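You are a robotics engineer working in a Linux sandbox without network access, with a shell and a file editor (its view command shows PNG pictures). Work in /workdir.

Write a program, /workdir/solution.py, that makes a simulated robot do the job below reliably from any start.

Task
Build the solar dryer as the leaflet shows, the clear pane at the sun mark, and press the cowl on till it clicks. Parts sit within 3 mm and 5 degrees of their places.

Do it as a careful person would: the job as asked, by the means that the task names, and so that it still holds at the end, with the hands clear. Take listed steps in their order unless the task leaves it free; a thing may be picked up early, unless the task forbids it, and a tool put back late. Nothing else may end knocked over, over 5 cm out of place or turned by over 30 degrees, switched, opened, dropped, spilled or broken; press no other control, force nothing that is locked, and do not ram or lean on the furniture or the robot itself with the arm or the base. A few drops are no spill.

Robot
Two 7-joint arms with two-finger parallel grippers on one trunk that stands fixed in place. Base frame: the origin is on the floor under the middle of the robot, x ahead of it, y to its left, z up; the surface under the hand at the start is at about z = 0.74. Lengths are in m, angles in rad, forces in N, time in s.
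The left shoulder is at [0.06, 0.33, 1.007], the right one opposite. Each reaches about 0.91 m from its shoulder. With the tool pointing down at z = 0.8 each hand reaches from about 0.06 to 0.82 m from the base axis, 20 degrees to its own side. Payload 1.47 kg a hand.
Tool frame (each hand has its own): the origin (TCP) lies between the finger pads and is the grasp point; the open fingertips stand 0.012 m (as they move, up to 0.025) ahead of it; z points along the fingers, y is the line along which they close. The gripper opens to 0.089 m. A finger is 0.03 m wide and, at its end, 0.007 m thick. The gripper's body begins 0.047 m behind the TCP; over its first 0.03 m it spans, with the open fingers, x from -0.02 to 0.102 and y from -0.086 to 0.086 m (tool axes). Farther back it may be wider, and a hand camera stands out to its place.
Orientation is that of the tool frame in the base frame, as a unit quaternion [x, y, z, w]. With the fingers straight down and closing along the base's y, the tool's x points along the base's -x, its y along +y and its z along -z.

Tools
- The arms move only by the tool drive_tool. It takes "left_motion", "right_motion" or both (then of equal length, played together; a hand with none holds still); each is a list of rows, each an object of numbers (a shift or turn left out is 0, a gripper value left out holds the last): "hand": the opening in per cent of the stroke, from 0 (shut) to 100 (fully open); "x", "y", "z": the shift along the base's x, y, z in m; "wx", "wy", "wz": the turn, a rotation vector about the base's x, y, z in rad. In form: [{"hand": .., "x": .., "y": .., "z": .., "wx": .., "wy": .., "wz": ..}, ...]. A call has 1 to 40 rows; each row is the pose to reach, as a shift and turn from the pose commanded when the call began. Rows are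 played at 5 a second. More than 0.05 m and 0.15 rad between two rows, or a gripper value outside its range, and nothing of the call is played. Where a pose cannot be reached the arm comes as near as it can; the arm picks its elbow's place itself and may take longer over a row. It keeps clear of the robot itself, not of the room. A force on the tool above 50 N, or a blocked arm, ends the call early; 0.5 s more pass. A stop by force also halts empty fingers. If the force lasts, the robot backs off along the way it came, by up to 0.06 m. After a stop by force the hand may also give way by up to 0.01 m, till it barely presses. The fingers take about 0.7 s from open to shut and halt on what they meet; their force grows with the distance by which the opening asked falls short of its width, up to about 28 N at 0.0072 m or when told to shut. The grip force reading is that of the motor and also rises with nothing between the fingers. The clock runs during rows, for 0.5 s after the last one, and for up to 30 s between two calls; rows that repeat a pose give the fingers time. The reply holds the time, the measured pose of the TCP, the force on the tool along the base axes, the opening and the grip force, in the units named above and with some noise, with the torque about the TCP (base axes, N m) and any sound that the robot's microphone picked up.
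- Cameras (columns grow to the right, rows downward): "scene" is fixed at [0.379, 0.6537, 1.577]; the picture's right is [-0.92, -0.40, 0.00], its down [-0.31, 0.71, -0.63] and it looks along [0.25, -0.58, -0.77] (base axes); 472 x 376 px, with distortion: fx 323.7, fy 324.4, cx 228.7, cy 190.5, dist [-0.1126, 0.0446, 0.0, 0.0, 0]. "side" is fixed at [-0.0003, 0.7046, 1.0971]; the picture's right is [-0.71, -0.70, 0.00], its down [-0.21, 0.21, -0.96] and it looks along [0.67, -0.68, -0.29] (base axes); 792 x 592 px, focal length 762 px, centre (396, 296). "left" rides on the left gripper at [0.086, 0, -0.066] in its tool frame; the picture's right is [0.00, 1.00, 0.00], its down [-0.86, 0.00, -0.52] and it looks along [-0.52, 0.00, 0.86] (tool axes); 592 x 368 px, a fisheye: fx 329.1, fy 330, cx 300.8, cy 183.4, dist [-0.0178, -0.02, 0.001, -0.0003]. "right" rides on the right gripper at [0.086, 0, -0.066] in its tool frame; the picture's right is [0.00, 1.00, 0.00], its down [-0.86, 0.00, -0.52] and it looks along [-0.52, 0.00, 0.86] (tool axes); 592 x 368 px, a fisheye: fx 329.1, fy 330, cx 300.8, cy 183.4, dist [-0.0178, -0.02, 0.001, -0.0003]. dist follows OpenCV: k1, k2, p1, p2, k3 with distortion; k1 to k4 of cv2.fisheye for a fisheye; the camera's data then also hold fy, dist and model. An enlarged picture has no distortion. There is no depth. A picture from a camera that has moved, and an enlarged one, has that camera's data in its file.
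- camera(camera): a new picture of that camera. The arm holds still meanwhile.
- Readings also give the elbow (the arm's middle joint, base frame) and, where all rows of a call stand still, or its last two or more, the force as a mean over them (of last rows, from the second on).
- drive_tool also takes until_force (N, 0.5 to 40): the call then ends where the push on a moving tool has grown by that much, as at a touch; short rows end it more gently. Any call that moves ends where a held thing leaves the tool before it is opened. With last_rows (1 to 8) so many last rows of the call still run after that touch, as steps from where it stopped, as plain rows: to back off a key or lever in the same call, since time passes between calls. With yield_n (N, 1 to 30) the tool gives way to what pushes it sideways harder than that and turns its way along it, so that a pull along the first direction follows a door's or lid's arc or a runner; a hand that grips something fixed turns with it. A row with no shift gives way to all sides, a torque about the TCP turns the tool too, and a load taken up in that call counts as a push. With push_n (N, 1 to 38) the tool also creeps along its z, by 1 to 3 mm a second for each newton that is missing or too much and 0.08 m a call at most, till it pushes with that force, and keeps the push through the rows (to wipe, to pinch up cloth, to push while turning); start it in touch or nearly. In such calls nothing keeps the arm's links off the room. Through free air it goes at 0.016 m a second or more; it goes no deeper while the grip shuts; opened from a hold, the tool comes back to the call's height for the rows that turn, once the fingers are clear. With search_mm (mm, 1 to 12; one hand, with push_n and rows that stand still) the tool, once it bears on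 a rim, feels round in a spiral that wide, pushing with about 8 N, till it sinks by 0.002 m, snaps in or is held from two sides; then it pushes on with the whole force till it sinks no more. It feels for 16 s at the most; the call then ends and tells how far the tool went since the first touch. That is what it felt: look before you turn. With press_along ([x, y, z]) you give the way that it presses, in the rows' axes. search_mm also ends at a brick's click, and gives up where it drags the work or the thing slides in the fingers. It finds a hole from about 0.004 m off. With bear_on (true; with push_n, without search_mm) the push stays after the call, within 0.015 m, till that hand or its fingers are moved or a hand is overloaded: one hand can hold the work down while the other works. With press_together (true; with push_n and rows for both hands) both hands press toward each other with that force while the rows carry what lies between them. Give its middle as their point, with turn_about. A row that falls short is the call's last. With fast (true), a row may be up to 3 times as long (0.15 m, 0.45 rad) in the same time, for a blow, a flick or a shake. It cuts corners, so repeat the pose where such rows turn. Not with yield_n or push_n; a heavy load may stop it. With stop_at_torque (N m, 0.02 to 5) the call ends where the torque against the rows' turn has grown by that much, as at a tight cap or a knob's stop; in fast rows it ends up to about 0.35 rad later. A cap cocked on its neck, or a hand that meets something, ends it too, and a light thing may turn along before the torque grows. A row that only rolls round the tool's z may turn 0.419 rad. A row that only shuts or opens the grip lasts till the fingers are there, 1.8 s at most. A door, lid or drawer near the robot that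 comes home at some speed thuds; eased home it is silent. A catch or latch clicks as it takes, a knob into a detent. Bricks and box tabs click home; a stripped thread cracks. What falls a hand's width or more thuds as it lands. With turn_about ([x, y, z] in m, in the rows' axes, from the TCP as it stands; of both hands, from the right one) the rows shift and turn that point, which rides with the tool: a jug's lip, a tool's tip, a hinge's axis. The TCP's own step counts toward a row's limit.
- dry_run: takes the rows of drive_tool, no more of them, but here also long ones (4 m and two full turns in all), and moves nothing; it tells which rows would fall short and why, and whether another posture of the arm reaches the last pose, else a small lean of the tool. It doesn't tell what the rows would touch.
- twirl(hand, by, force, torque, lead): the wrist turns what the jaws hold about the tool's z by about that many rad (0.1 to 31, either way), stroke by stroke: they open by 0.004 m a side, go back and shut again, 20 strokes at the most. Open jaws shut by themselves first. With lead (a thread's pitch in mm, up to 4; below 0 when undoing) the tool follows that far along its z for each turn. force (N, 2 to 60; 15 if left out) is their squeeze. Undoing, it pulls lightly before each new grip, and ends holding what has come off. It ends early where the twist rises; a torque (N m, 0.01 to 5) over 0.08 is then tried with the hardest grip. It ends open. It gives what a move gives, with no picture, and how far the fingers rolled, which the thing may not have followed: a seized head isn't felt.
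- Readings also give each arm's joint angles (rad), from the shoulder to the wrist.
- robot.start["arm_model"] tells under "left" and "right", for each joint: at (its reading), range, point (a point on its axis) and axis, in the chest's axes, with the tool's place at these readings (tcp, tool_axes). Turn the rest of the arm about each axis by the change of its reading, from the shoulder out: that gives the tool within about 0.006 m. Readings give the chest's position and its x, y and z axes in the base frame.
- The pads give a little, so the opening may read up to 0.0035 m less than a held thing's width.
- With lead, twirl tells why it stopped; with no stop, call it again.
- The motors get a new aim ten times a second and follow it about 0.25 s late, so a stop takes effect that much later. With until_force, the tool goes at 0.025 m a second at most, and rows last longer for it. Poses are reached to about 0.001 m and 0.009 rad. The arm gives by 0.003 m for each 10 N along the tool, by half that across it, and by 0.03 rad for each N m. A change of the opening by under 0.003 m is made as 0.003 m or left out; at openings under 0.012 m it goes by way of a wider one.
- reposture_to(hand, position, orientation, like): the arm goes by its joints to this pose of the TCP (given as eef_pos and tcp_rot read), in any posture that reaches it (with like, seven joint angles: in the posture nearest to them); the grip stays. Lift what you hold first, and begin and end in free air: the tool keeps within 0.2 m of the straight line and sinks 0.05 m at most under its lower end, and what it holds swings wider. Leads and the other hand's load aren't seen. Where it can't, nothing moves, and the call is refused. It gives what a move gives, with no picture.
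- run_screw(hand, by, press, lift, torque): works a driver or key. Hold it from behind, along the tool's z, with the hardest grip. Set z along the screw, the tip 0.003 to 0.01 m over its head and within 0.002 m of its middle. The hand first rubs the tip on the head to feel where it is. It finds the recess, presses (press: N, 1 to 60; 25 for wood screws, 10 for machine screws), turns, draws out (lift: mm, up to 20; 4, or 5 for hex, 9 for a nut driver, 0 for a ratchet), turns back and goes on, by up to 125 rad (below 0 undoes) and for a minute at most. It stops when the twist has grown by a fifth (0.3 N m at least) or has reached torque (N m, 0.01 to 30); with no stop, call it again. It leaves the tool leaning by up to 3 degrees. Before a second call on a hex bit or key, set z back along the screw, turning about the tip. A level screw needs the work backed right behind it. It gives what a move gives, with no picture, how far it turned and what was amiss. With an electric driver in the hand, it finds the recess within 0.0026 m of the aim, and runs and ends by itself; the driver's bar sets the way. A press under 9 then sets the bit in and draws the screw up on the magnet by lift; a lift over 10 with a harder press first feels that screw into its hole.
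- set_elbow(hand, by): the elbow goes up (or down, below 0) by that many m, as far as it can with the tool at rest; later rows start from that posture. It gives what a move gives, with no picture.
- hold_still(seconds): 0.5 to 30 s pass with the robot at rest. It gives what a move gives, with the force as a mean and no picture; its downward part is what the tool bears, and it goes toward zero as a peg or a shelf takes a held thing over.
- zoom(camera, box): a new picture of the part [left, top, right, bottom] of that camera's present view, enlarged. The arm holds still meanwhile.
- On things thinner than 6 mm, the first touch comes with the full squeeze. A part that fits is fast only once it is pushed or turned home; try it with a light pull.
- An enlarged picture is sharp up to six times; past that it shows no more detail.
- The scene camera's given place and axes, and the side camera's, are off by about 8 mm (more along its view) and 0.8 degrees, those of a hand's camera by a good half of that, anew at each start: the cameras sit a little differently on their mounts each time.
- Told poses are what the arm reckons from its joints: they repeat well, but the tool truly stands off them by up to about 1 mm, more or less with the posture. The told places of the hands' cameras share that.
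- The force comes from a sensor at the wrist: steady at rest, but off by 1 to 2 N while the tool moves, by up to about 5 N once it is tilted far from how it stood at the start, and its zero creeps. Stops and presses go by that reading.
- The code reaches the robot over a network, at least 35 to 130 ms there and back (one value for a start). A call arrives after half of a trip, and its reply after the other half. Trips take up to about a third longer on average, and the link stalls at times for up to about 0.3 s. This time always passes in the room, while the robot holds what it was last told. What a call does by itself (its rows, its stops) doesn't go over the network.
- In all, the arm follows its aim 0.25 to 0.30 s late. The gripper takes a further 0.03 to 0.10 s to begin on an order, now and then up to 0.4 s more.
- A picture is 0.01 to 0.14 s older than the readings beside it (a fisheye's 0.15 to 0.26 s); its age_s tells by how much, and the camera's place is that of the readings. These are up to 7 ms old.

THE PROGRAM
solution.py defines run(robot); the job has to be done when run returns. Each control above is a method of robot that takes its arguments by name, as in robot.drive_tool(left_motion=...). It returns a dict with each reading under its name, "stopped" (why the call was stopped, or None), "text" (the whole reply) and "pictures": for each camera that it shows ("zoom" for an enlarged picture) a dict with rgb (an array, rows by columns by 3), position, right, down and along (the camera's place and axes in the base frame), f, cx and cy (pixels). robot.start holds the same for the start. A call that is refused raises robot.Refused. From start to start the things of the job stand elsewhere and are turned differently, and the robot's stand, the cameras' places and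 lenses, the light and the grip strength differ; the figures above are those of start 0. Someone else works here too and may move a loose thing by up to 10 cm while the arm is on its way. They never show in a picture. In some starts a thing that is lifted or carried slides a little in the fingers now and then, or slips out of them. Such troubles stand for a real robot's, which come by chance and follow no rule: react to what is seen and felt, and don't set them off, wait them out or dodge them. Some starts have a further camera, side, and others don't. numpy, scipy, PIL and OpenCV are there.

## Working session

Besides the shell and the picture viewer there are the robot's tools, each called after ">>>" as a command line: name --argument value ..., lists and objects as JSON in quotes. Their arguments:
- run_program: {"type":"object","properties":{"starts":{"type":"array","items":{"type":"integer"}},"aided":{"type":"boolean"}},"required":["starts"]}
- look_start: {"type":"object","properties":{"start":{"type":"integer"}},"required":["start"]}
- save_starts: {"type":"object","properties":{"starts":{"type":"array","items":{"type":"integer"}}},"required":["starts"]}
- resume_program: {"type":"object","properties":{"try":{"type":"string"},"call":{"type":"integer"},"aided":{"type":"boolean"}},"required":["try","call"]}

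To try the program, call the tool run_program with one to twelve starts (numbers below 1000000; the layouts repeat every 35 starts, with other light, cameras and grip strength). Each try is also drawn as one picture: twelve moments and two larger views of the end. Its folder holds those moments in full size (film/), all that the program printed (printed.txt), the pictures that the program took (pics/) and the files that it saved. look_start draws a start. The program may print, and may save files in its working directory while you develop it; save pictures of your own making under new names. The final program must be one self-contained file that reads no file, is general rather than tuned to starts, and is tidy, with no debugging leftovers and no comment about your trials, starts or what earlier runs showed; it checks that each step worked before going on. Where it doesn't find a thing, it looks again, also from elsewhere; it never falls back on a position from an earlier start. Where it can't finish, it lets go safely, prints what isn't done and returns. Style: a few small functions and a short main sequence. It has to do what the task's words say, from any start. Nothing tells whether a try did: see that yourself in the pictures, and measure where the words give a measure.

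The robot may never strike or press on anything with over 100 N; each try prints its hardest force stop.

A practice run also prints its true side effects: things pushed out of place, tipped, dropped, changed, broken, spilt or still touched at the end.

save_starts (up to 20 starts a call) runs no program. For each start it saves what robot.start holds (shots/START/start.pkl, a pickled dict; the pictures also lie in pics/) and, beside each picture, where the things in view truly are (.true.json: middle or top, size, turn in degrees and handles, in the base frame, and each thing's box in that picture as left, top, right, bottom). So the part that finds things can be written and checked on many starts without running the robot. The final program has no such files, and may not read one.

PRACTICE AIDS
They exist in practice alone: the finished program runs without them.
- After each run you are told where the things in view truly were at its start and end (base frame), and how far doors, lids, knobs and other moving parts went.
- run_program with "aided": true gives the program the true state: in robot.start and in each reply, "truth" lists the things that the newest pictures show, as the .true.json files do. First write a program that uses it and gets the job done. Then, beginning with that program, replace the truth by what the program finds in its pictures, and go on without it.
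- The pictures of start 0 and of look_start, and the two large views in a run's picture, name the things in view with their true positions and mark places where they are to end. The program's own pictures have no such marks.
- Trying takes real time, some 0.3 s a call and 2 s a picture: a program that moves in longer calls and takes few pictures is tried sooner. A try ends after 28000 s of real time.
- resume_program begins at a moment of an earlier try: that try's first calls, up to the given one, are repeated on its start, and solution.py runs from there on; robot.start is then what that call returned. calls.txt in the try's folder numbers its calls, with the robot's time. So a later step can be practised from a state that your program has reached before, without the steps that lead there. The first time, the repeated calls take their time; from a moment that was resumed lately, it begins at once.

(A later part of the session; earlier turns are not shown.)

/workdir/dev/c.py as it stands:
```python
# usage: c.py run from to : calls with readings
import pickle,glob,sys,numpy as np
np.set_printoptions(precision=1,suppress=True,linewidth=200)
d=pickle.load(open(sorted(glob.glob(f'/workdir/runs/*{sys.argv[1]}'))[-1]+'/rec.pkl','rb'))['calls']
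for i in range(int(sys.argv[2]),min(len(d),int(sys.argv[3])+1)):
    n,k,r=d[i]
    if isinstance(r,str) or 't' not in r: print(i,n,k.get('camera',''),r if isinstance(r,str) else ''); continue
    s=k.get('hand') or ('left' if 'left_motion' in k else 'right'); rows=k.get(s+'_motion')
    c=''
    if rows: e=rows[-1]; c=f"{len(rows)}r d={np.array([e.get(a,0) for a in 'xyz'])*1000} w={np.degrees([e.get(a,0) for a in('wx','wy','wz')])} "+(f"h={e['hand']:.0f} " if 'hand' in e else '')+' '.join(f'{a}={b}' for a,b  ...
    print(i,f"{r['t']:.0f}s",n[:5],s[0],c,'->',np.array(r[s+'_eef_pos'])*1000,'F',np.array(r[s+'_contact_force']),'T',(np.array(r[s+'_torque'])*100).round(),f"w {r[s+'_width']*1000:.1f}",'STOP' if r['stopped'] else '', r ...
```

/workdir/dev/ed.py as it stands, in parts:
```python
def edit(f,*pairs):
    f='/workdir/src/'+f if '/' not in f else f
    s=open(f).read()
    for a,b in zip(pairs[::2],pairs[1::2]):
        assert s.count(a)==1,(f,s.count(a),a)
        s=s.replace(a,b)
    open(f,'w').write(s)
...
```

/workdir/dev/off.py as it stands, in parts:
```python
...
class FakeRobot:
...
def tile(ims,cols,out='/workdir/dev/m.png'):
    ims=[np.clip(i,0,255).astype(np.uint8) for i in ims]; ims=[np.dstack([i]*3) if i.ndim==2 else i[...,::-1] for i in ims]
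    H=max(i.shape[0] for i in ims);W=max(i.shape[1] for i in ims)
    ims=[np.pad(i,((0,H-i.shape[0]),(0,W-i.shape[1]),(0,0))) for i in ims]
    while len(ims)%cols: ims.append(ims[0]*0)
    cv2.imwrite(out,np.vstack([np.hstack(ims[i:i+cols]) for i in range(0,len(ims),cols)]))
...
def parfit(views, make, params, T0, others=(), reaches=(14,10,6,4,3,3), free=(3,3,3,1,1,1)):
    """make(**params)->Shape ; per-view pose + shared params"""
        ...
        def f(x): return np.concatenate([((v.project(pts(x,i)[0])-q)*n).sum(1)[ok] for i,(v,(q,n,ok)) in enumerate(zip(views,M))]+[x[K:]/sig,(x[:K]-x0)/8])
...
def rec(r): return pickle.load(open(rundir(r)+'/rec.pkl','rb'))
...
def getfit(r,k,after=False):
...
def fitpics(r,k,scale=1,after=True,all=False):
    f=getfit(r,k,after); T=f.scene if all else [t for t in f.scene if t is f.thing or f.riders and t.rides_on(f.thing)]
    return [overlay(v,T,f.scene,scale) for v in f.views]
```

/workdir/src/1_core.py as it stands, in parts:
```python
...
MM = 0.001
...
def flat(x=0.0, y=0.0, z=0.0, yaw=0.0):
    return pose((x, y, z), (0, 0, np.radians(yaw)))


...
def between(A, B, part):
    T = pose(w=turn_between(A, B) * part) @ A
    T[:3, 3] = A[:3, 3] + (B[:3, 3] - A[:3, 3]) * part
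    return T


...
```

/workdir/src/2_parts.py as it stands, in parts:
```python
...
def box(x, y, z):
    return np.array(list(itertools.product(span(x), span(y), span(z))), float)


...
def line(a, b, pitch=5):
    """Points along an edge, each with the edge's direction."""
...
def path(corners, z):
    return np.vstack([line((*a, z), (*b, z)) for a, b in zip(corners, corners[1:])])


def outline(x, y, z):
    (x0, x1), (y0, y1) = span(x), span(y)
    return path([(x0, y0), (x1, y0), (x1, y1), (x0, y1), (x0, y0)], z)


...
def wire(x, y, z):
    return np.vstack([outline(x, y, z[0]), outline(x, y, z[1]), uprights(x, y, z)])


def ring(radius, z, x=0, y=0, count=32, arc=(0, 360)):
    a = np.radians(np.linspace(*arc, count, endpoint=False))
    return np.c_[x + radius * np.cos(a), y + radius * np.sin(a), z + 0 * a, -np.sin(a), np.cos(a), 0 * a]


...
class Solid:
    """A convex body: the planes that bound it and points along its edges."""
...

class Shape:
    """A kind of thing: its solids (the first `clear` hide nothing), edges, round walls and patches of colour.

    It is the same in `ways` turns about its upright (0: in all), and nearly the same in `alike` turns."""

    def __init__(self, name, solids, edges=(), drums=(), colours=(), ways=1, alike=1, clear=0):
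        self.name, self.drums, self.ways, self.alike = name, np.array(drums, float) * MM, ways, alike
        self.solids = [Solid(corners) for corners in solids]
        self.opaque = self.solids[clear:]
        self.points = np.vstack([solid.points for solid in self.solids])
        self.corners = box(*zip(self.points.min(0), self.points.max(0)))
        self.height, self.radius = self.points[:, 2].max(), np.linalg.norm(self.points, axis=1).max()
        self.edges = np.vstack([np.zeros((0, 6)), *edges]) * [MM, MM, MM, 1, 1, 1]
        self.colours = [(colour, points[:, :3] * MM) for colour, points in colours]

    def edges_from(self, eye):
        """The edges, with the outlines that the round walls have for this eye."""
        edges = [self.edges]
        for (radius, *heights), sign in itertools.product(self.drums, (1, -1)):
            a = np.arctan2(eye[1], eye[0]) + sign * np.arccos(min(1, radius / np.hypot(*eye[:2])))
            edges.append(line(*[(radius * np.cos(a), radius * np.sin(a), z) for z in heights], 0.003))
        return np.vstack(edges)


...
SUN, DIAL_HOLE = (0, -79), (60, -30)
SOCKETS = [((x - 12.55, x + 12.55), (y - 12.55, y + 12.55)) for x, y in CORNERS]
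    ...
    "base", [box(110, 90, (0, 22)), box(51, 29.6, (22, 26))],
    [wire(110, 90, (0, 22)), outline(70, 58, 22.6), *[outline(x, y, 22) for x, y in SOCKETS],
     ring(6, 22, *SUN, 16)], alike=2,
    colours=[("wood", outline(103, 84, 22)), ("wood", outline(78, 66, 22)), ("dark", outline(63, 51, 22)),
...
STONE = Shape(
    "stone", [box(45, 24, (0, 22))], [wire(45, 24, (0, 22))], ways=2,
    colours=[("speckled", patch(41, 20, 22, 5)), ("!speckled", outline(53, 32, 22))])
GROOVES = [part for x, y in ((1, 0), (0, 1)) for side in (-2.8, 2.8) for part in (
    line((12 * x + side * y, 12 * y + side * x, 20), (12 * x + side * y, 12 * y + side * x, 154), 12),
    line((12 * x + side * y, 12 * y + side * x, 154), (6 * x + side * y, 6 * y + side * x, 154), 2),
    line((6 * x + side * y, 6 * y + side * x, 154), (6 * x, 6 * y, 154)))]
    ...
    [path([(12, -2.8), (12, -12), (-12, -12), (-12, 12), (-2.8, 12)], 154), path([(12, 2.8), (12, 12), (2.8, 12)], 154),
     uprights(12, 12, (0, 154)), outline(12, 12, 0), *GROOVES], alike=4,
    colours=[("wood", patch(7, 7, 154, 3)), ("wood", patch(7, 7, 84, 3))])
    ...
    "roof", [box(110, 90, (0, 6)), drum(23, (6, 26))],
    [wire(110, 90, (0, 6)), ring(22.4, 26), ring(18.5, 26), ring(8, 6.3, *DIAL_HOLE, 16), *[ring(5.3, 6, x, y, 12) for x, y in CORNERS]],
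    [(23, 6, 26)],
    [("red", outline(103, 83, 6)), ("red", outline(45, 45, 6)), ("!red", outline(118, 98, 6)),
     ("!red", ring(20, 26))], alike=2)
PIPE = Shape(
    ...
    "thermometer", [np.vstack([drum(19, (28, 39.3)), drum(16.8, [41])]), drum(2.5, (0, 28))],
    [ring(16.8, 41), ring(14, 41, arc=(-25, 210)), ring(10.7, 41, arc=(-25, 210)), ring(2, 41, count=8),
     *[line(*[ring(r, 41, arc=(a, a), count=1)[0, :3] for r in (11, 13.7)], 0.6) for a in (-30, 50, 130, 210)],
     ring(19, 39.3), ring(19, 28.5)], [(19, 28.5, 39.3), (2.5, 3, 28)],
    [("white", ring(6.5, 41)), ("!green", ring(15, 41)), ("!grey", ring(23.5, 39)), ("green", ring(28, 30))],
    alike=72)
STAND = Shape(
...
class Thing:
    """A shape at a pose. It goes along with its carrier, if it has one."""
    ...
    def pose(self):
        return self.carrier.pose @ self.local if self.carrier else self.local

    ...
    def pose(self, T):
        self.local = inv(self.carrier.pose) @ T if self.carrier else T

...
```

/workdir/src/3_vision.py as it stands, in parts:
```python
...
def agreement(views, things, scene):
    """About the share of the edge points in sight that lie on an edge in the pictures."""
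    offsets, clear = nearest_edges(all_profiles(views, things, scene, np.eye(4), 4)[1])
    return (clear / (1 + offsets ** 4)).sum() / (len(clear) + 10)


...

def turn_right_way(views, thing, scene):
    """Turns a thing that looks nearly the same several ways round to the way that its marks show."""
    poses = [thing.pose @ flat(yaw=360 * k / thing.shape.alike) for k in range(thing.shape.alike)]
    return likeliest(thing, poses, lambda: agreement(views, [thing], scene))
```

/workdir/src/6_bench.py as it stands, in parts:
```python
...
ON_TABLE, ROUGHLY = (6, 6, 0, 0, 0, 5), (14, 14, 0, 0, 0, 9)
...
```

>>> run_program --starts '[1,4,8,0]' --aided true

```text
start 1: the program ran to its end; ended at 832 s after 471 calls; force stops 0; side effects: none; picture: runs/014_start1/film.png
truly, at the start (base frame, m): dryer base middle [0.549, -0.058, 0.753], turned -91.0 degrees; heat stone middle [0.666, 0.394, 0.751], turned -37.0 degrees; grooved post middle [0.392, 0.348, 0.829], turned -91.0 degrees; grooved post middle [0.447, 0.347, 0.829], turned 89.0 degrees; grooved post middle [0.502, 0.346, 0.829], turned -1.0 degrees; grooved post middle [0.557, 0.345, 0.829], turned -91.0 degrees; runner wall middle [0.627, 0.276, 0.813], turned 175.0 degrees; runner wall middle [0.613, 0.105, 0.813], turned -5.0 degrees; black panel middle [0.622, 0.213, 0.814], turned -5.0 degrees; clear pane middle [0.618, 0.165, 0.814], turned -5.0 degrees; drying sieve middle [0.422, 0.21, 0.749], turned -156.0 degrees; drying sieve middle [0.359, -0.271, 0.749], turned 62.0 degrees; dryer roof middle [0.576, -0.313, 0.753], turned -91.0 degrees; chimney pipe middle [0.374, -0.502, 0.775], turned 73.0 degrees; stem thermometer middle [0.576, -0.478, 0.761], turned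 -90.0 degrees; chimney cowl middle [0.75, -0.384, 0.76], turned 124.0 degrees
truly, at the end (base frame, m): dryer base middle [0.549, -0.058, 0.753], turned -91.0 degrees; heat stone middle [0.549, -0.058, 0.773], turned -91.0 degrees; grooved post middle [0.486, 0.028, 0.831], turned -91.0 degrees; grooved post middle [0.615, 0.026, 0.831], turned 179.0 degrees; grooved post middle [0.483, -0.143, 0.831], turned -1.0 degrees; grooved post middle [0.613, -0.145, 0.831], turned 89.0 degrees; runner wall middle [0.549, -0.134, 0.83], turned 179.0 degrees; runner wall middle [0.55, 0.016, 0.83], turned -1.0 degrees; black panel middle [0.615, -0.06, 0.83], turned -91.0 degrees; clear pane middle [0.485, -0.058, 0.83], turned -91.0 degrees; drying sieve middle [0.55, -0.058, 0.859], turned 89.0 degrees; drying sieve middle [0.55, -0.058, 0.815], turned 89.0 degrees; dryer roof middle [0.549, -0.058, 0.915], turned -91.0 degrees; chimney pipe middle [0.549, -0.057, 0.944], turned 82.0 degrees; stem thermometer middle [0.576, -0.478, 0.761], turned -90.0 degrees; chimney cowl middle [0.798, -0.448, 0.76], turned 119.0 degrees
s]     fit#255 base + l 0.52 d= -0.2 -0.6 0.4 -0.1 -0.0 0.1
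[410 727s]     fit#256 post  rl 0.60 d= 0.1 -0.3 -0.0 0.1 -0.1 -0.0
[410 727s]     fit#257 post  rl 0.44 d= -0.1 0.1 -0.0 -0.0 -0.1 -0.0
[410 727s]     fit#258 post  rl 0.00 d= -0.0 -0.0 0.0 0.0 0.0 -0.0
[410 727s]     fit#259 post  rl 0.00 d= 0.0 -0.0 0.0 -0.0 0.0 0.0
[410 727s]     fit#260.. best roof 0.59 d= 0.8 -0.7 -4.2 0.3 0.1 0.3
[416 737s]   IN roof True rel goal 0.3 0.0 0.4 0.3 0.1 0.1 F [ 0.1 -0.2 -0.6] calls 6
[422 743s]     fit#264 base + rl 0.50 d= -0.5 -0.4 -0.0 -0.0 -0.0 0.3
[422 743s]     fit#265 base + r 0.74 d= -0.5 0.4 0.9 -0.1 -0.0 -0.3
[422 743s]     fit#266 base + l 0.55 d= 0.8 -0.9 -1.3 -0.1 -0.0 0.1
[422 743s]     fit#267 roof  rl 0.72 d= -0.1 -0.0 -0.1 -0.1 -0.0 -0.1
[422 743s]   SEATED roof True 0.7 -0.1 0.3 0.3 0.0 0.2
[423 747s] MOUNT pipe
[423 747s]   plan pipe right cost 0.24 pick [ 373. -504.  800.] hd 60 tilt 10 put [548. -60. 969.] hd 69
[425 751s]   spot pipe 0.50 374.5 -500.5 740.0 -0.0 -0.0 -0.0 moved 1
[426 751s]     fit#270 pipe + r 0.79 d= 0.1 -0.2 0.0 -0.0 -0.0 -0.0
[426 751s]   plan pipe right cost 0.10 pick [ 373. -503.  800.] hd 60 tilt 10 put [548. -60. 969.] hd 69
[434 766s]   took, width 0.0331
[434 766s]   way z 1.025 1.025 n 21
[438 777s]   lookout 16 519.7 108.4 1074.3 180.0 29.0 100.0
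[441 781s]     fit#271 base + rl 0.52 d= 0.3 -0.1 -0.0 -0.0 -0.0 0.2
[441 781s]     fit#272 base + r 0.65 d= -0.6 -0.0 0.8 -0.1 0.0 -0.2
[441 781s]     fit#273 base + l 0.60 d= 1.1 -0.4 -1.1 -0.0 -0.1 0.1
[441 781s]     fit#274 roof  rl 0.73 d= 0.0 0.0 0.0 -0.1 -0.0 -0.0
[441 781s]     fit#275.. best pipe 0.54 d= -0.6 -0.8 0.5 -0.1 0.0 0.0
[448 792s]   IN pipe True rel goal 0.2 -0.1 0.5 -0.2 -0.0 -0.1 F [ 0.1 -0.2 -0.1] calls 7
[454 798s]     fit#279 base + rl 0.50 d= 0.0 0.1 0.0 -0.0 -0.0 0.1
[454 798s]     fit#280 base + r 0.72 d= 0.1 -0.3 0.5 -0.2 -0.2 -0.1
[454 798s]     fit#281 base + l 0.61 d= 1.0 -0.2 -1.0 -0.0 0.1 0.0
[454 798s]     fit#282 pipe  rl 0.68 d= 0.0 0.5 -0.3 0.4 0.0 0.0
[454 798s]   SEATED pipe True 0.2 0.4 0.2 0.3 0.0 -0.1
[455 804s] MOUNT cowl
[455 804s]   plan cowl right cost 0.16 pick [ 749. -379.  777.] hd -60 tilt 18 put [ 546.  -52. 1005.] hd -51
[458 809s]   spot cowl 0.64 751.2 -384.1 740.0 0.0 0.0 0.0 moved 1
[459 809s]     fit#285 cowl + r 0.77 d= -0.3 0.0 -0.0 -0.0 -0.0 0.0
[459 809s]   plan cowl right cost 0.01 pick [ 749. -380.  777.] hd -60 tilt 18 put [ 546.  -52. 1005.] hd -51
Not finished: the cowl was not gripped.
[471 832s] END

start 4: the program ran to its end; ended at 696 s after 408 calls; force stops 0; side effects: none; picture: runs/014_start4/film.png
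truly, at the start (base frame, m): dryer base middle [0.557, -0.001, 0.753], turned -85.0 degrees; heat stone middle [0.52, 0.364, 0.751], turned -85.0 degrees; grooved post middle [0.607, 0.43, 0.829], turned -78.0 degrees; grooved post middle [0.66, 0.441, 0.829], turned 102.0 degrees; grooved post middle [0.714, 0.453, 0.829], turned 12.0 degrees; grooved post middle [0.768, 0.465, 0.829], turned -78.0 degrees; runner wall middle [0.73, 0.335, 0.813], turned 173.0 degrees; runner wall middle [0.711, 0.165, 0.813], turned -7.0 degrees; black panel middle [0.723, 0.273, 0.814], turned -7.0 degrees; clear pane middle [0.718, 0.225, 0.814], turned -7.0 degrees; drying sieve middle [0.461, 0.213, 0.749], turned 90.0 degrees; drying sieve middle [0.493, -0.218, 0.749], turned -93.0 degrees; dryer roof middle [0.675, -0.247, 0.753], turned -89.0 degrees; chimney pipe middle [0.834, -0.426, 0.775], turned 96.0 degrees; stem thermometer middle [0.654, -0.416, 0.761], turned 68.0 degrees; chimney cowl middle [0.741, -0.506, 0.76], turned -67.0 degrees
truly, at the end (base frame, m): dryer base middle [0.557, -0.001, 0.753], turned -85.0 degrees; heat stone middle [0.556, -0.001, 0.773], turned -85.0 degrees; grooved post middle [0.614, 0.089, 0.831], turned -175.0 degrees; grooved post middle [0.629, -0.079, 0.831], turned 95.0 degrees; grooved post middle [0.5, -0.091, 0.831], turned 6.0 degrees; grooved post middle [0.484, 0.078, 0.831], turned -85.0 degrees; runner wall middle [0.564, -0.075, 0.83], turned -175.0 degrees; runner wall middle [0.551, 0.074, 0.83], turned 5.0 degrees; black panel middle [0.622, 0.005, 0.83], turned -85.0 degrees; clear pane middle [0.581, 0.38, 0.757], turned -47.0 degrees; drying sieve middle [0.556, -0.001, 0.815], turned 95.0 degrees; drying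 sieve middle [0.558, -0.001, 0.859], turned -85.0 degrees; dryer roof middle [0.675, -0.247, 0.753], turned -89.0 degrees; chimney pipe middle [0.834, -0.426, 0.775], turned 96.0 degrees; stem thermometer middle [0.654, -0.416, 0.761], turned 68.0 degrees; chimney cowl middle [0.741, -0.506, 0.76], turned -67.0 degrees
 -0.3 -0.0 -0.0 0.0 0.1
[364 628s]     fit#216 base + r 0.69 d= -0.3 -0.2 -1.4 0.0 0.2 -0.2
[364 628s]     fit#217 base + l 0.62 d= -0.7 0.6 0.3 0.1 0.2 0.3
[364 628s]     fit#218 sieve  rl 0.74 d= 0.1 -0.5 -0.3 -0.2 0.2 0.2
[364 628s]   SEATED upper sieve True -0.6 -0.9 -0.2 -0.1 0.1 -0.1
[365 633s] MOUNT clear pane
[365 633s]   plan clear pane None
[365 633s]   plan table left cost 0.20 pick [712. 224. 885.] hd -7 tilt 18 put [547. 344. 880.] hd -52
[365 633s]   plan clear pane left cost 1.00 pick [544. 348. 880.] hd -52 tilt 34 put [491.   4. 901.] hd -85
[365 633s]   plan table left cost 0.20 pick [712. 224. 885.] hd -7 tilt 18 put [547. 344. 880.] hd -52
[368 638s]   spot rack 0.49 721.7 250.6 740.0 -0.0 0.0 -6.4 moved 1
[369 638s]     fit#221 rack + l 0.51 d= -0.3 -0.4 0.0 0.0 -0.0 -0.1
[369 638s]     fit#222 clear pane  l 0.67 d= -1.1 -0.2 0.0 -0.0 -0.1 0.0
[369 638s]   plan table left cost 0.05 pick [712. 224. 886.] hd -7 tilt 18 put [547. 344. 880.] hd -52
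[378 654s]   drawn True load 1.40
[378 654s]   took, width 0.0041
[378 654s]   way z 0.936 0.936 n 10
[388 670s]   spot clear pane 0.20 592.7 398.6 740.0 0.0 0.0 133.3 moved 72
[389 670s]     fit#225 clear pane + l 0.28 d= -0.2 -0.2 0.0 0.0 -0.0 0.1
[389 670s]   plan clear pane left cost 0.73 pick [590. 401. 878.] hd -47 tilt 10 put [492.  -3. 899.] hd -85
[391 672s]   spot clear pane 0.12 627.8 406.4 740.0 -0.0 0.0 133.1 moved 36
[405 691s]   spot clear pane 0.24 819.6 -638.1 740.0 -0.0 -0.0 123.4 moved 1061
[405 691s]   plan clear pane right cost 1.59 pick [ 812. -627.  879.] hd -57 tilt 50 put [493. -20. 899.] hd 95
[407 695s]   spot clear pane 0.36 686.0 -752.6 740.0 -0.0 0.0 45.1 moved 176
[408 695s]     fit#233 clear pane + r 0.39 d= -0.0 0.1 0.0 0.0 -0.0 0.0
[408 695s]   plan clear pane None
[408 695s]   plan clear pane None
[408 695s] EXC Traceback (most recent call last):
  File "solution.py", line 1521, in run
    try: _run(rec)
         ~~~~^^^^^
  File "solution.py", line 1433, in run
    mount(bench, seat, [each.part for each in seats])
    ~~~~~^^^^^^^^^^^^^^^^^^^^^^^^^^^^^^^^^^^^^^^^^^^^
  File "solution.py", line 1473, in g
    r = f(*a, **k)
  File "solution.py", line 1416, in mount
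    take(plan)
    ~~~~^^^^^^
  File "solution.py", line 1473, in g
    r = f(*a, **k)
  File "solution.py", line 1130, in take
    arm, thing, holder = plan.arm, plan.thing, plan.thing.carrier
                         ^^^^^^^^
AttributeError: 'NoneType' object has no attribute 'arm'

[408 695s] END

start 8: the program ran to its end; ended at 176 s after 100 calls; force stops 0; side effects: none; picture: runs/014_start8/film.png
truly, at the start (base frame, m): dryer base middle [0.647, -0.099, 0.753], turned -90.0 degrees; heat stone middle [0.485, -0.063, 0.751], turned -51.0 degrees; grooved post middle [0.66, 0.351, 0.829], turned -107.0 degrees; grooved post middle [0.713, 0.335, 0.829], turned 73.0 degrees; grooved post middle [0.765, 0.319, 0.829], turned -17.0 degrees; grooved post middle [0.818, 0.303, 0.829], turned -107.0 degrees; runner wall middle [0.711, 0.229, 0.813], turned 175.0 degrees; runner wall middle [0.697, 0.058, 0.813], turned -5.0 degrees; black panel middle [0.705, 0.166, 0.814], turned -5.0 degrees; clear pane middle [0.702, 0.118, 0.814], turned -5.0 degrees; drying sieve middle [0.528, 0.136, 0.749], turned 3.0 degrees; drying sieve middle [0.503, -0.343, 0.749], turned -92.0 degrees; dryer roof middle [0.715, -0.361, 0.753], turned -79.0 degrees; chimney pipe middle [0.837, -0.53, 0.775], turned 45.0 degrees; stem thermometer middle [0.519, -0.22, 0.761], turned 12.0 degrees; chimney cowl middle [0.591, -0.615, 0.76], turned 28.0 degrees
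truly, at the end (base frame, m): dryer base middle [0.548, -0.065, 0.753], turned -94.0 degrees; heat stone middle [0.475, 0.34, 0.751], turned 40.0 degrees; grooved post middle [0.66, 0.351, 0.829], turned -107.0 degrees; grooved post middle [0.713, 0.335, 0.829], turned 73.0 degrees; grooved post middle [0.765, 0.319, 0.829], turned -17.0 degrees; grooved post middle [0.818, 0.303, 0.829], turned -107.0 degrees; runner wall middle [0.711, 0.229, 0.813], turned 175.0 degrees; runner wall middle [0.697, 0.058, 0.813], turned -5.0 degrees; black panel middle [0.705, 0.166, 0.814], turned -5.0 degrees; clear pane middle [0.702, 0.118, 0.814], turned -5.0 degrees; drying sieve middle [0.525, 0.19, 0.749], turned 94.0 degrees; drying sieve middle [0.503, -0.343, 0.749], turned -92.0 degrees; dryer roof middle [0.715, -0.361, 0.753], turned -79.0 degrees; chimney pipe middle [0.837, -0.53, 0.775], turned 45.0 degrees; stem thermometer middle [0.519, -0.22, 0.761], turned 12.0 degrees; chimney cowl middle [0.591, -0.615, 0.76], turned 28.0 degrees
ed 1091
[42 65s]   spot rack 0.40 704.2 143.5 740.0 0.0 0.0 -4.6 moved 1032
[42 65s]   spot stand 0.41 739.7 327.1 740.0 -0.0 -0.0 -16.9 moved 1096
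[42 65s]   spot sieve 0.64 503.8 -343.3 740.0 -0.0 0.0 88.0 moved 959
[42 65s]   spot sieve 0.63 529.1 135.2 740.0 -0.0 0.0 3.5 moved 920
[42 65s]   spot stone 0.43 486.2 -62.7 740.0 0.0 -0.0 129.7 moved 888
[42 65s]   spot cowl 0.56 590.6 -615.6 740.0 -0.0 -0.0 -0.0 moved 1129
[42 65s]   spot pipe 0.62 838.3 -532.2 740.0 0.0 -0.0 -0.0 moved 1238
[42 65s]   spot thermometer 0.37 519.4 -220.4 740.0 -0.0 0.0 -0.0 moved 931
[42 65s] site 520.0 -30.0 740.0 0.0 0.0 -90.0 ['sieve', 'stone']
[42 65s]   plan table right cost 0.26 pick [520. 186. 775.] hd 4 tilt 18 put [474. 181. 775.] hd 94
[44 83s]   spot sieve 0.80 529.3 135.3 740.0 0.0 -0.0 3.3 moved 0
[45 83s]     fit#56 sieve + r 0.72 d= -0.3 -0.2 -0.0 0.0 -0.0 -0.1
[45 83s]   plan table right cost 0.11 pick [520. 186. 775.] hd 3 tilt 18 put [474. 181. 775.] hd 94
[50 94s]   took, width 0.0099
[50 94s]   way z 0.950 0.950 n 14
[61 113s]   spot sieve 0.82 525.2 189.7 740.0 0.0 0.0 93.4 moved 1
[62 113s]     fit#59 sieve + r 0.76 d= 0.1 -0.2 -0.0 0.0 -0.0 -0.0
[62 113s] site 520.0 -30.0 740.0 0.0 0.0 -90.0 ['stone']
[62 113s]   plan table None
[62 113s]   plan table right cost 0.40 pick [482. -57. 775.] hd -50 tilt 26 put [470. 336. 775.] hd 40
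[65 120s]   spot stone 0.48 485.7 -62.0 740.0 0.0 0.0 129.6 moved 1
[66 120s]     fit#62 stone + r 0.46 d= -0.3 0.7 -0.0 -0.0 0.0 -0.1
[66 120s]   plan table right cost 0.25 pick [481. -57. 775.] hd -51 tilt 26 put [470. 336. 775.] hd 40
[74 133s]   took, width 0.048
[74 133s]   way z 0.825 0.825 n 17
[84 149s]   spot stone 0.49 475.3 340.0 740.0 -0.0 -0.0 39.5 moved 0
[85 149s]     fit#65 stone + r 0.46 d= 0.5 0.2 -0.0 0.0 0.0 0.2
[85 149s] site 520.0 -30.0 740.0 0.0 0.0 -90.0 []
[85 149s]   plan table right cost 0.17 pick [ 648. -102.  787.] hd 90 tilt 10 put [520. -32. 787.] hd 90
[88 155s]   spot base 0.88 648.1 -99.6 740.0 0.0 0.0 90.1 moved 1
[89 155s]     fit#68 base + r 0.91 d= 0.0 -0.2 0.0 0.0 -0.0 0.0
[89 155s]     fit#69 base  r 0.91 d= -0.0 0.0 0.0 0.0 -0.0 -0.0
[89 155s]   plan table right cost 0.02 pick [ 648. -102.  787.] hd 90 tilt 10 put [520. -32. 787.] hd 90
[95 166s]   took, width 0.0602
[95 166s]   way z 0.963 0.963 n 7
[97 170s]   stopped: stopped in row 5 (right hand): the held thing left the tool; the commanded pose is now the measured one
Not finished: the base was not carried through.
[100 176s] END

start 0: the program ran to its end; ended at 172 s after 95 calls; force stops 1, the hardest at 50 N; side effects: none; picture: runs/014_start0/film.png
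truly, at the start (base frame, m): dryer base middle [0.681, -0.062, 0.753], turned -177.0 degrees; heat stone middle [0.455, 0.397, 0.751], turned -112.0 degrees; grooved post middle [0.543, 0.394, 0.829], turned -88.0 degrees; grooved post middle [0.598, 0.396, 0.829], turned 92.0 degrees; grooved post middle [0.653, 0.398, 0.829], turned 2.0 degrees; grooved post middle [0.708, 0.4, 0.829], turned -88.0 degrees; runner wall middle [0.655, 0.247, 0.813], turned -177.0 degrees; runner wall middle [0.664, 0.076, 0.813], turned 3.0 degrees; black panel middle [0.659, 0.184, 0.814], turned 3.0 degrees; clear pane middle [0.661, 0.136, 0.814], turned 3.0 degrees; drying sieve middle [0.469, 0.186, 0.749], turned 23.0 degrees; drying sieve middle [0.466, -0.124, 0.749], turned 10.0 degrees; dryer roof middle [0.658, -0.311, 0.753], turned -91.0 degrees; chimney pipe middle [0.853, -0.438, 0.775], turned 78.0 degrees; stem thermometer middle [0.757, -0.523, 0.761], turned -146.0 degrees; chimney cowl middle [0.59, -0.512, 0.76], turned 6.0 degrees
truly, at the end (base frame, m): dryer base middle [0.473, -0.029, 0.753], turned 90.0 degrees; heat stone middle [0.455, 0.397, 0.751], turned -112.0 degrees; grooved post middle [0.543, 0.394, 0.829], turned -88.0 degrees; grooved post middle [0.598, 0.396, 0.829], turned 92.0 degrees; grooved post middle [0.653, 0.398, 0.829], turned 2.0 degrees; grooved post middle [0.708, 0.4, 0.829], turned -88.0 degrees; runner wall middle [0.655, 0.247, 0.813], turned -177.0 degrees; runner wall middle [0.664, 0.076, 0.813], turned 3.0 degrees; black panel middle [0.659, 0.184, 0.814], turned 3.0 degrees; clear pane middle [0.661, 0.136, 0.814], turned 3.0 degrees; drying sieve middle [0.469, 0.186, 0.749], turned 23.0 degrees; drying sieve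 middle [0.45, -0.261, 0.749], turned -80.0 degrees; dryer roof middle [0.658, -0.311, 0.753], turned -91.0 degrees; chimney pipe middle [0.853, -0.438, 0.775], turned 78.0 degrees; stem thermometer middle [0.757, -0.523, 0.761], turned -146.0 degrees; chimney cowl middle [0.59, -0.512, 0.76], turned 6.0 degrees
 -0.0 0.0 68.7 moved 955
[42 67s]   spot cowl 0.51 591.1 -513.1 740.0 -0.0 -0.0 -0.0 moved 1077
[42 67s]   spot pipe 0.60 855.5 -440.1 740.0 -0.0 -0.0 0.0 moved 1214
[42 67s]   spot thermometer 0.33 757.6 -524.2 740.0 -0.0 -0.0 0.0 moved 1182
[42 67s] site 475.0 -30.0 740.0 0.0 0.0 -90.0 ['sieve']
[42 67s]   plan table left cost 0.26 pick [ 472. -176.  773.] hd 10 tilt 10 put [ 399. -266.  773.] hd -80
[44 86s]   spot sieve 0.78 466.7 -123.7 740.0 -0.0 -0.0 10.2 moved 2
[45 86s]     fit#56 sieve + l 0.70 d= -0.5 -0.2 -0.0 -0.0 -0.0 -0.0
[45 86s]   plan table left cost 0.11 pick [ 472. -175.  773.] hd 10 tilt 10 put [ 399. -266.  773.] hd -80
[50 98s]   took, width 0.01
[50 98s]   way z 0.824 0.824 n 14
[60 115s]   spot sieve 0.74 449.9 -260.8 740.0 0.0 0.0 100.2 moved 0
[61 115s]     fit#59 sieve + l 0.77 d= 0.1 -0.0 -0.0 -0.0 -0.0 0.0
[61 115s] site 475.0 -30.0 740.0 0.0 0.0 -90.0 []
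[61 115s]   plan table left cost 0.50 pick [677. -63. 788.] hd 3 tilt 18 put [475. -34. 788.] hd 90
[64 120s]   spot base 0.79 681.7 -61.3 740.0 -0.0 -0.0 3.2 moved 2
[65 120s]     fit#62 base + l 0.85 d= 0.2 0.3 -0.0 -0.0 0.0 0.0
[65 120s]     fit#63 base  l 0.86 d= 0.0 0.0 -0.0 0.0 -0.0 0.0
[65 120s]   plan table left cost 0.19 pick [677. -62. 788.] hd 3 tilt 18 put [475. -26. 788.] hd -90
[71 132s]   took, width 0.0596
[71 132s]   way z 0.964 0.964 n 15
[82 151s]   spot base 0.81 475.5 -30.6 740.0 0.0 0.0 90.3 moved 1
[83 151s]     fit#66 base + l 0.88 d= -0.2 -0.2 -0.0 -0.0 -0.0 0.0
[83 151s]     fit#67 base  l 0.90 d= -0.0 0.0 -0.0 0.0 0.0 -0.0
[83 151s] site 475.0 -30.0 740.0 0.0 0.0 -90.0 []
[83 151s]   plan table left cost 0.43 pick [475. -28. 787.] hd -90 tilt 10 put [475. -32. 787.] hd 90
[86 155s]   spot base 0.76 475.4 -30.7 740.0 -0.0 0.0 90.3 moved 0
[87 155s]     fit#70 base + l 0.90 d= 0.1 0.3 -0.0 -0.0 0.0 0.0
[87 155s]     fit#71 base  l 0.90 d= 0.0 0.0 -0.0 -0.0 0.0 -0.0
[87 155s]   plan table left cost 0.41 pick [475. -31. 785.] hd -90 tilt 0 put [475. -30. 785.] hd 90
[91 164s]   stopped: stopped in row 1 (left hand): the force on the tool passed its limit at 50 N (the readings are from after the stop); the commanded pose is now the mea
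[91 164s]   TEXT stops so far: 1, the hardest at 50 N
[92 166s]   TEXT stops so far: 1, the hardest at 50 N
[93 168s]   TEXT stops so far: 1, the hardest at 50 N
Not finished: the base was not gripped.
[94 169s]   TEXT stops so far: 1, the hardest at 50 N
[95 171s]   TEXT stops so far: 1, the hardest at 50 N
[95 171s] END
```

```bash
cd /workdir && python dev/c.py 014_start1 459 468 | cut -c1-170; python dev/c.py 014_start8 92 97| cut -c1-170; python dev/c.py 014_start0 89 91| cut -c1-170; python - <<'E'
exec(open('/workdir/dev/off.py').read())
S=[('014_start8',62),('014_start8',65),('014_start1',56),('014_start4',56)]
F=[getfit(r,k,True) for r,k in S]
print([f.thing.shape.name for f in F])
def make(hx,hy,z):
    g=globals(); old=g['line']; g['line']=fixed_line
    S=Shape('b',[box(45,24,(0,22))],[outline(hx,hy,z)])
    g['line']=old; return S
ims=parfit([f.views[0] for f in F],make,dict(hx=45,hy=24,z=22),[f.thing.pose for f in F],reaches=(8,5,4,3,3),free=(1,1,.05,.01,.01,.5))
tile([fitpics('014_start0',62,.8)[0],fitpics('014_start8',62,.8)[0],cv2.resize(ims[1],None,fx=.8,fy=.8),fitpics('014_start1',285,.8)[0]],4)
E
```

```text
459 zoom right 
460 812s drive r 3r d=[-0.4 -1.   0. ] w=[-0. -0.  0.] h=79  -> [ 748.9 -379.9  980. ] F [ 0.2 -0.1 -0.3] T [ 2.  2. -1.] w 69.9  
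461 813s drive r 6r d=[   0.     0.  -157.5] w=[0. 0. 0.]  -> [ 747.9 -379.7  822.6] F [ 0.1 -0.3 -0.5] T [ 4. -1.  0.] w 69.9  
462 815s drive r 3r d=[ 0.5 -0.1 -0.1] w=[0. 0. 0.]  -> [ 748.9 -380.5  823.1] F [ 0.  -0.1 -0.3] T [ 2. -1. -1.] w 69.9  
463 816s drive r 3r d=[-0.3  0.5 -0.5] w=[0. 0. 0.]  -> [ 748.2 -379.5  822. ] F [ 0.   0.  -0.4] T [ 0. -2. -1.] w 69.9  
464 817s drive r 3r d=[ 0.2 -0.3  0.4] w=[0. 0. 0.]  -> [ 748.1 -379.5  821.9] F [ 0.  -0.2 -0.3] T [ 3. -2. -1.] w 69.9  
465 819s drive r 9r d=[  0.3  -0.3 -44.6] w=[0. 0. 0.] until_force=7 -> [ 749.6 -379.9  777.8] F [ 0.  -0.2 -0.2] T [ 4. -1.  0.] w 69.9  
466 822s drive r 5r d=[0. 0. 0.] w=[0. 0. 0.] h=0  -> [ 749.6 -379.9  777.9] F [ 0.2 -0.2 -0.1] T [ 4.  2. -1.] w 0.0  
467 823s drive r 3r d=[0. 0. 0.] w=[0. 0. 0.] h=79  -> [ 749.6 -379.9  777.9] F [ 0.1 -0.3 -0.4] T [ 4.  0. -1.] w 69.9  
468 825s drive r 6r d=[ 0.  0. 80.] w=[0. 0. 0.]  -> [ 749.  -380.   857.1] F [-0.2 -0.4 -0.4] T [ 6. -4.  1.] w 69.9  
92 160s drive r 3r d=[ 0.3 -0.   0.4] w=[0. 0. 0.]  -> [ 647.6 -102.   831.8] F [-0.3 -0.9  0. ] T [13. -5. -1.] w 79.7  
93 162s drive r 9r d=[  0.2  -0.  -44.8] w=[0. 0. 0.] until_force=7 -> [ 648.3 -102.   788. ] F [-0.3 -0.7  0. ] T [11. -5. -1.] w 79.7  
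94 164s drive r 5r d=[0. 0. 0.] w=[0. 0. 0.] h=0  -> [ 648.1 -101.9  787.5] F [-3.4 -2.7  5.2] T [-1. 17.  7.] w 60.2  
95 166s drive r 5r d=[ 0.  0. 20.] w=[0. 0. 0.]  -> [ 648.5 -102.1  807.7] F [-0.2 -0.7 -4.5] T [18. -2. -3.] w 60.2  
96 168s drive r 6r d=[  0.   0. 155.] w=[0. 0. 0.]  -> [ 647.5 -102.   961.9] F [ 0.  -0.9 -4.8] T [16. -1.  1.] w 59.5  
97 170s drive r 5r d=[-128.3   69.7    0. ] w=[ 0.   0.  -0.1]  -> [521.2 -33.3 962.1] F [-0.1 -1.2 -0.1] T [16. -3. -1.] w 0.0 STOP 
89 160s drive l 6r d=[   0.     0.  -150.4] w=[0. 0. 0.]  -> [475.  -30.8 829.8] F [0.2 0.4 0. ] T [-7.  4.  0.] w 78.8  
90 163s drive l 10r d=[  0.1   0.2 -45.2] w=[0. 0. 0.] until_force=7 -> [474.9 -30.1 784. ] F [ 0.4  0.6 -0.1] T [-10.   5.  -1.] w 78.8  
91 164s drive l 5r d=[0. 0. 0.] w=[0. 0. 0.] h=0  -> [474.5 -30.6 786.1] F [0.1 0.4 0.2] T [-7.  1.  0.] w 0.0 STOP 
['stone', 'stone', 'stone', 'stone']
{'hx': 44.75, 'hy': 23.81, 'z': 21.23} med 0.29 inl 0.94
    [-0.34 -0.17 -0.    0.    0.   -0.12]
    [-0.25 -0.22  0.    0.   -0.   -0.14]
    [ 0.36 -0.31 -0.   -0.   -0.   -0.08]
    [-0.24 -0.13  0.    0.   -0.   -0.19]
```

View /workdir/dev/m.png

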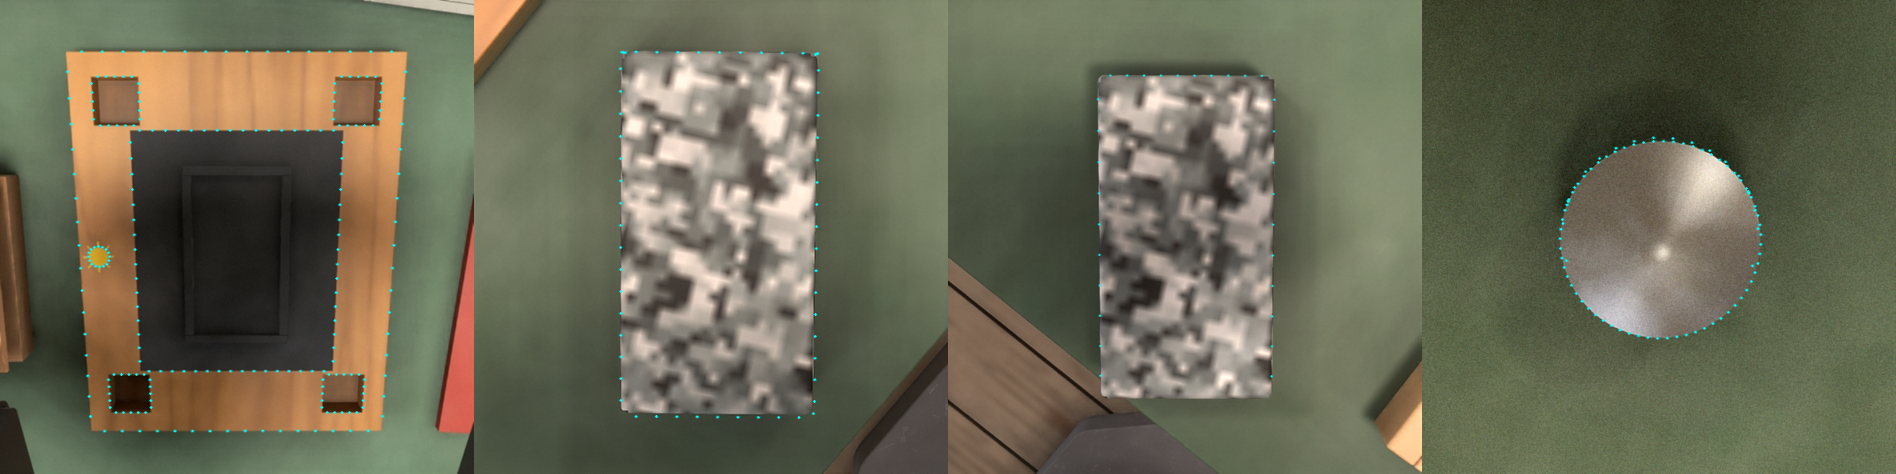

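```bash
cd /workdir && python - <<'E'
import sys; sys.path.insert(0,'dev'); from ed import *
between('2_parts.py','class Shape:','    def edges_from','''class Shape:
    """A kind of thing: its solids (the first `clear` hide nothing), edges, round walls and patches of colour.

    It is the same in `ways` turns about its upright (0: in all); in `alike` turns only its marks tell them apart."""

    def __init__(self, name, solids, edges=(), drums=(), colours=(), ways=1, alike=1, marks=(), clear=0):
        self.name, self.drums, self.ways, self.alike = name, np.array(drums, float) * MM, ways, alike
        self.solids = [Solid(corners) for corners in solids]
        self.opaque = self.solids[clear:]
        self.points = np.vstack([solid.points for solid in self.solids])
        self.corners = box(*zip(self.points.min(0), self.points.max(0)))
        self.height, self.radius = self.points[:, 2].max(), np.linalg.norm(self.points, axis=1).max()
        self.edges = np.vstack([np.zeros((0, 6)), *edges, *marks]) * [MM, MM, MM, 1, 1, 1]
        self.colours = [(colour, points[:, :3] * MM) for colour, points in colours]
        self.marks = Shape(name, solids, marks) if marks else None

''')
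edit('2_parts.py','''*[outline(x, y, 22) for x, y in SOCKETS],
     ring(6, 22, *SUN, 16)], alike=2,''','''*[outline(x, y, 22) for x, y in SOCKETS]],
    alike=2, marks=[ring(5.5, 22.2, *SUN, 24)],''',
'[wire(45, 24, (0, 22))], ways=2','[wire(44.7, 23.8, (0.8, 21.2))], ways=2',
'outline(12, 12, 0), *GROOVES], alike=4,','outline(12, 12, 0)], alike=4, marks=GROOVES,',
'''ring(18.5, 26), ring(8, 6.3, *DIAL_HOLE, 16), *[ring''','''ring(18.5, 26), *[ring''',
'''ring(20, 26))], alike=2)''','''ring(20, 26))], alike=2, marks=[ring(8, 6.3, *DIAL_HOLE, 24)])''',
'''    [ring(16.8, 41), ring(14, 41, arc=(-25, 210)), ring(10.7, 41, arc=(-25, 210)), ring(2, 41, count=8),
     *[line(*[ring(r, 41, arc=(a, a), count=1)[0, :3] for r in (11, 13.7)], 0.6) for a in (-30, 50, 130, 210)],
     ring(19, 39.3), ring(19, 28.5)], [(19, 28.5, 39.3), (2.5, 3, 28)],''','''    [ring(16.8, 41), ring(2, 41, count=8), ring(19, 39.3), ring(19, 28.5)], [(19, 28.5, 39.3), (2.5, 3, 28)],''',
'''    alike=72)''','''    alike=72, marks=[*[ring(radius, 41, arc=(-25, 210)) for radius in (10.7, 14)],
                     *[line(*[ring(r, 41, arc=(a, a))[0, :3] for r in (11, 13.7)], 0.6) for a in (-30, 50, 130, 210)]])''')
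between('3_vision.py','def turn_right_way(',None,'''def turn_right_way(views, thing, scene):
    """Turns a thing to the way round that its marks show, if they show it clearly."""
    others = [other for other in scene if other is not thing]
    poses = [thing.pose @ flat(yaw=360 * k / thing.shape.alike) for k in range(thing.shape.alike)]
    scores = [agreement(views, [Thing(thing.shape.marks, T)], others) for T in poses]
    if max(scores) > 1.2 * scores[0] + 0.08:
        thing.pose = poses[np.argmax(scores)]
''')
E
cat > dev/t4.py <<'E'
exec(open('/workdir/dev/off.py').read())
for r in sys.argv[1:]:
  for k,f in enumerate(rec(r)['fits']):
    nm=f['scene'][f['thing']][0]
    if nm in('base','roof','post','thermometer') and f['spread']!=ROUGHLY and f['about'] is None and (not f['riders'] or f['spread']==ON_TABLE) and f['spread'][0]<10 and f['spread'][0]>1:
        F=getfit(r,k,True); t=F.thing; o=[x for x in F.scene if x is not t]
        s=np.array([agreement(F.views,[Thing(t.shape.marks,t.pose@flat(yaw=360*j/t.shape.alike))],o) for j in range(t.shape.alike)])
        print(r[4:],k,nm,len(F.views),s if len(s)<5 else (s.argmax(),s.max(),np.sort(s)[-8:]),end=' | ')
E
python dev/t4.py 014_start0 014_start1 014_start8
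```

```text
start0 4 base 1 [0.   0.68] | start0 6 base 1 [0.   0.69] | start0 8 base 1 [0.   0.69] | start0 10 base 1 [0.   0.68] | start0 12 base 1 [0.   0.68] | start0 14 base 1 [0.   0.67] | start0 16 base 1 [0.68 0.  ] | start0 18 base 1 [0.68 0.  ] | start0 20 base 1 [0.69 0.  ] | start0 22 base 1 [0.68 0.  ] | start0 24 base 1 [0.68 0.  ] | start0 26 base 1 [0.67 0.  ] | start0 62 base 1 [0.69 0.  ] | start0 63 base 1 [0.   0.69] | start0 66 base 1 [0.   0.69] | start0 67 base 1 [0.68 0.  ] | start0 70 base 1 [0.69 0.  ] | start0 71 base 1 [0.69 0.  ] | start1 4 base 1 [0.   0.69] | start1 6 base 1 [0.   0.65] | start1 8 base 1 [0.   0.68] | start1 10 base 1 [0.   0.67] | start1 12 base 1 [0.   0.69] | start1 14 base 1 [0.   0.69] | start1 16 base 1 [0.63 0.02] | start1 18 base 1 [0.7 0. ] | start1 20 base 1 [0.55 0.05] | start1 22 base 1 [0.66 0.  ] | start1 24 base 1 [0.67 0.  ] | start1 26 base 1 [0.65 0.  ] | start1 71 post 1 [0.66 0.36 0.04 0.33] | start1 75 post 1 [0.62 0.33 0.   0.32] | start1 86 post 2 [0.59 0.49 0.04 0.31] | start1 90 post 1 [0.52 0.12 0.04 0.19] | start1 101 post 2 [0.84 0.55 0.09 0.46] | start1 105 post 1 [0.61 0.23 0.04 0.2 ] | start1 116 post 2 [0.64 0.14 0.01 0.21] | start1 120 post 1 [0.61 0.22 0.03 0.23] | start1 131 post 2 [0.71 0.21 0.04 0.36] | start1 247 roof 1 [0.   0.65] | start1 248 roof 1 [0.67 0.  ] | start1 251 roof 1 [0.6 0. ] | start1 252 roof 1 [0.62 0.  ] | start1 267 roof 2 [0.77 0.  ] | start8 4 base 1 [0.03 0.68] | start8 6 base 1 [0.03 0.67] | start8 8 base 1 [0.   0.68] | start8 10 base 1 [0.   0.68] | start8 12 base 1 [0.   0.69] | start8 14 base 1 [0.  0.7] | start8 16 base 1 [0.69 0.  ] | start8 18 base 1 [0.7 0. ] | start8 20 base 1 [0.69 0.  ] | start8 22 base 1 [0.67 0.  ] | start8 24 base 1 [0.69 0.  ] |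 start8 26 base 1 [0.66 0.  ] | start8 68 base 1 [0.68 0.  ] | start8 69 base 1 [0.68 0.  ] | 
```

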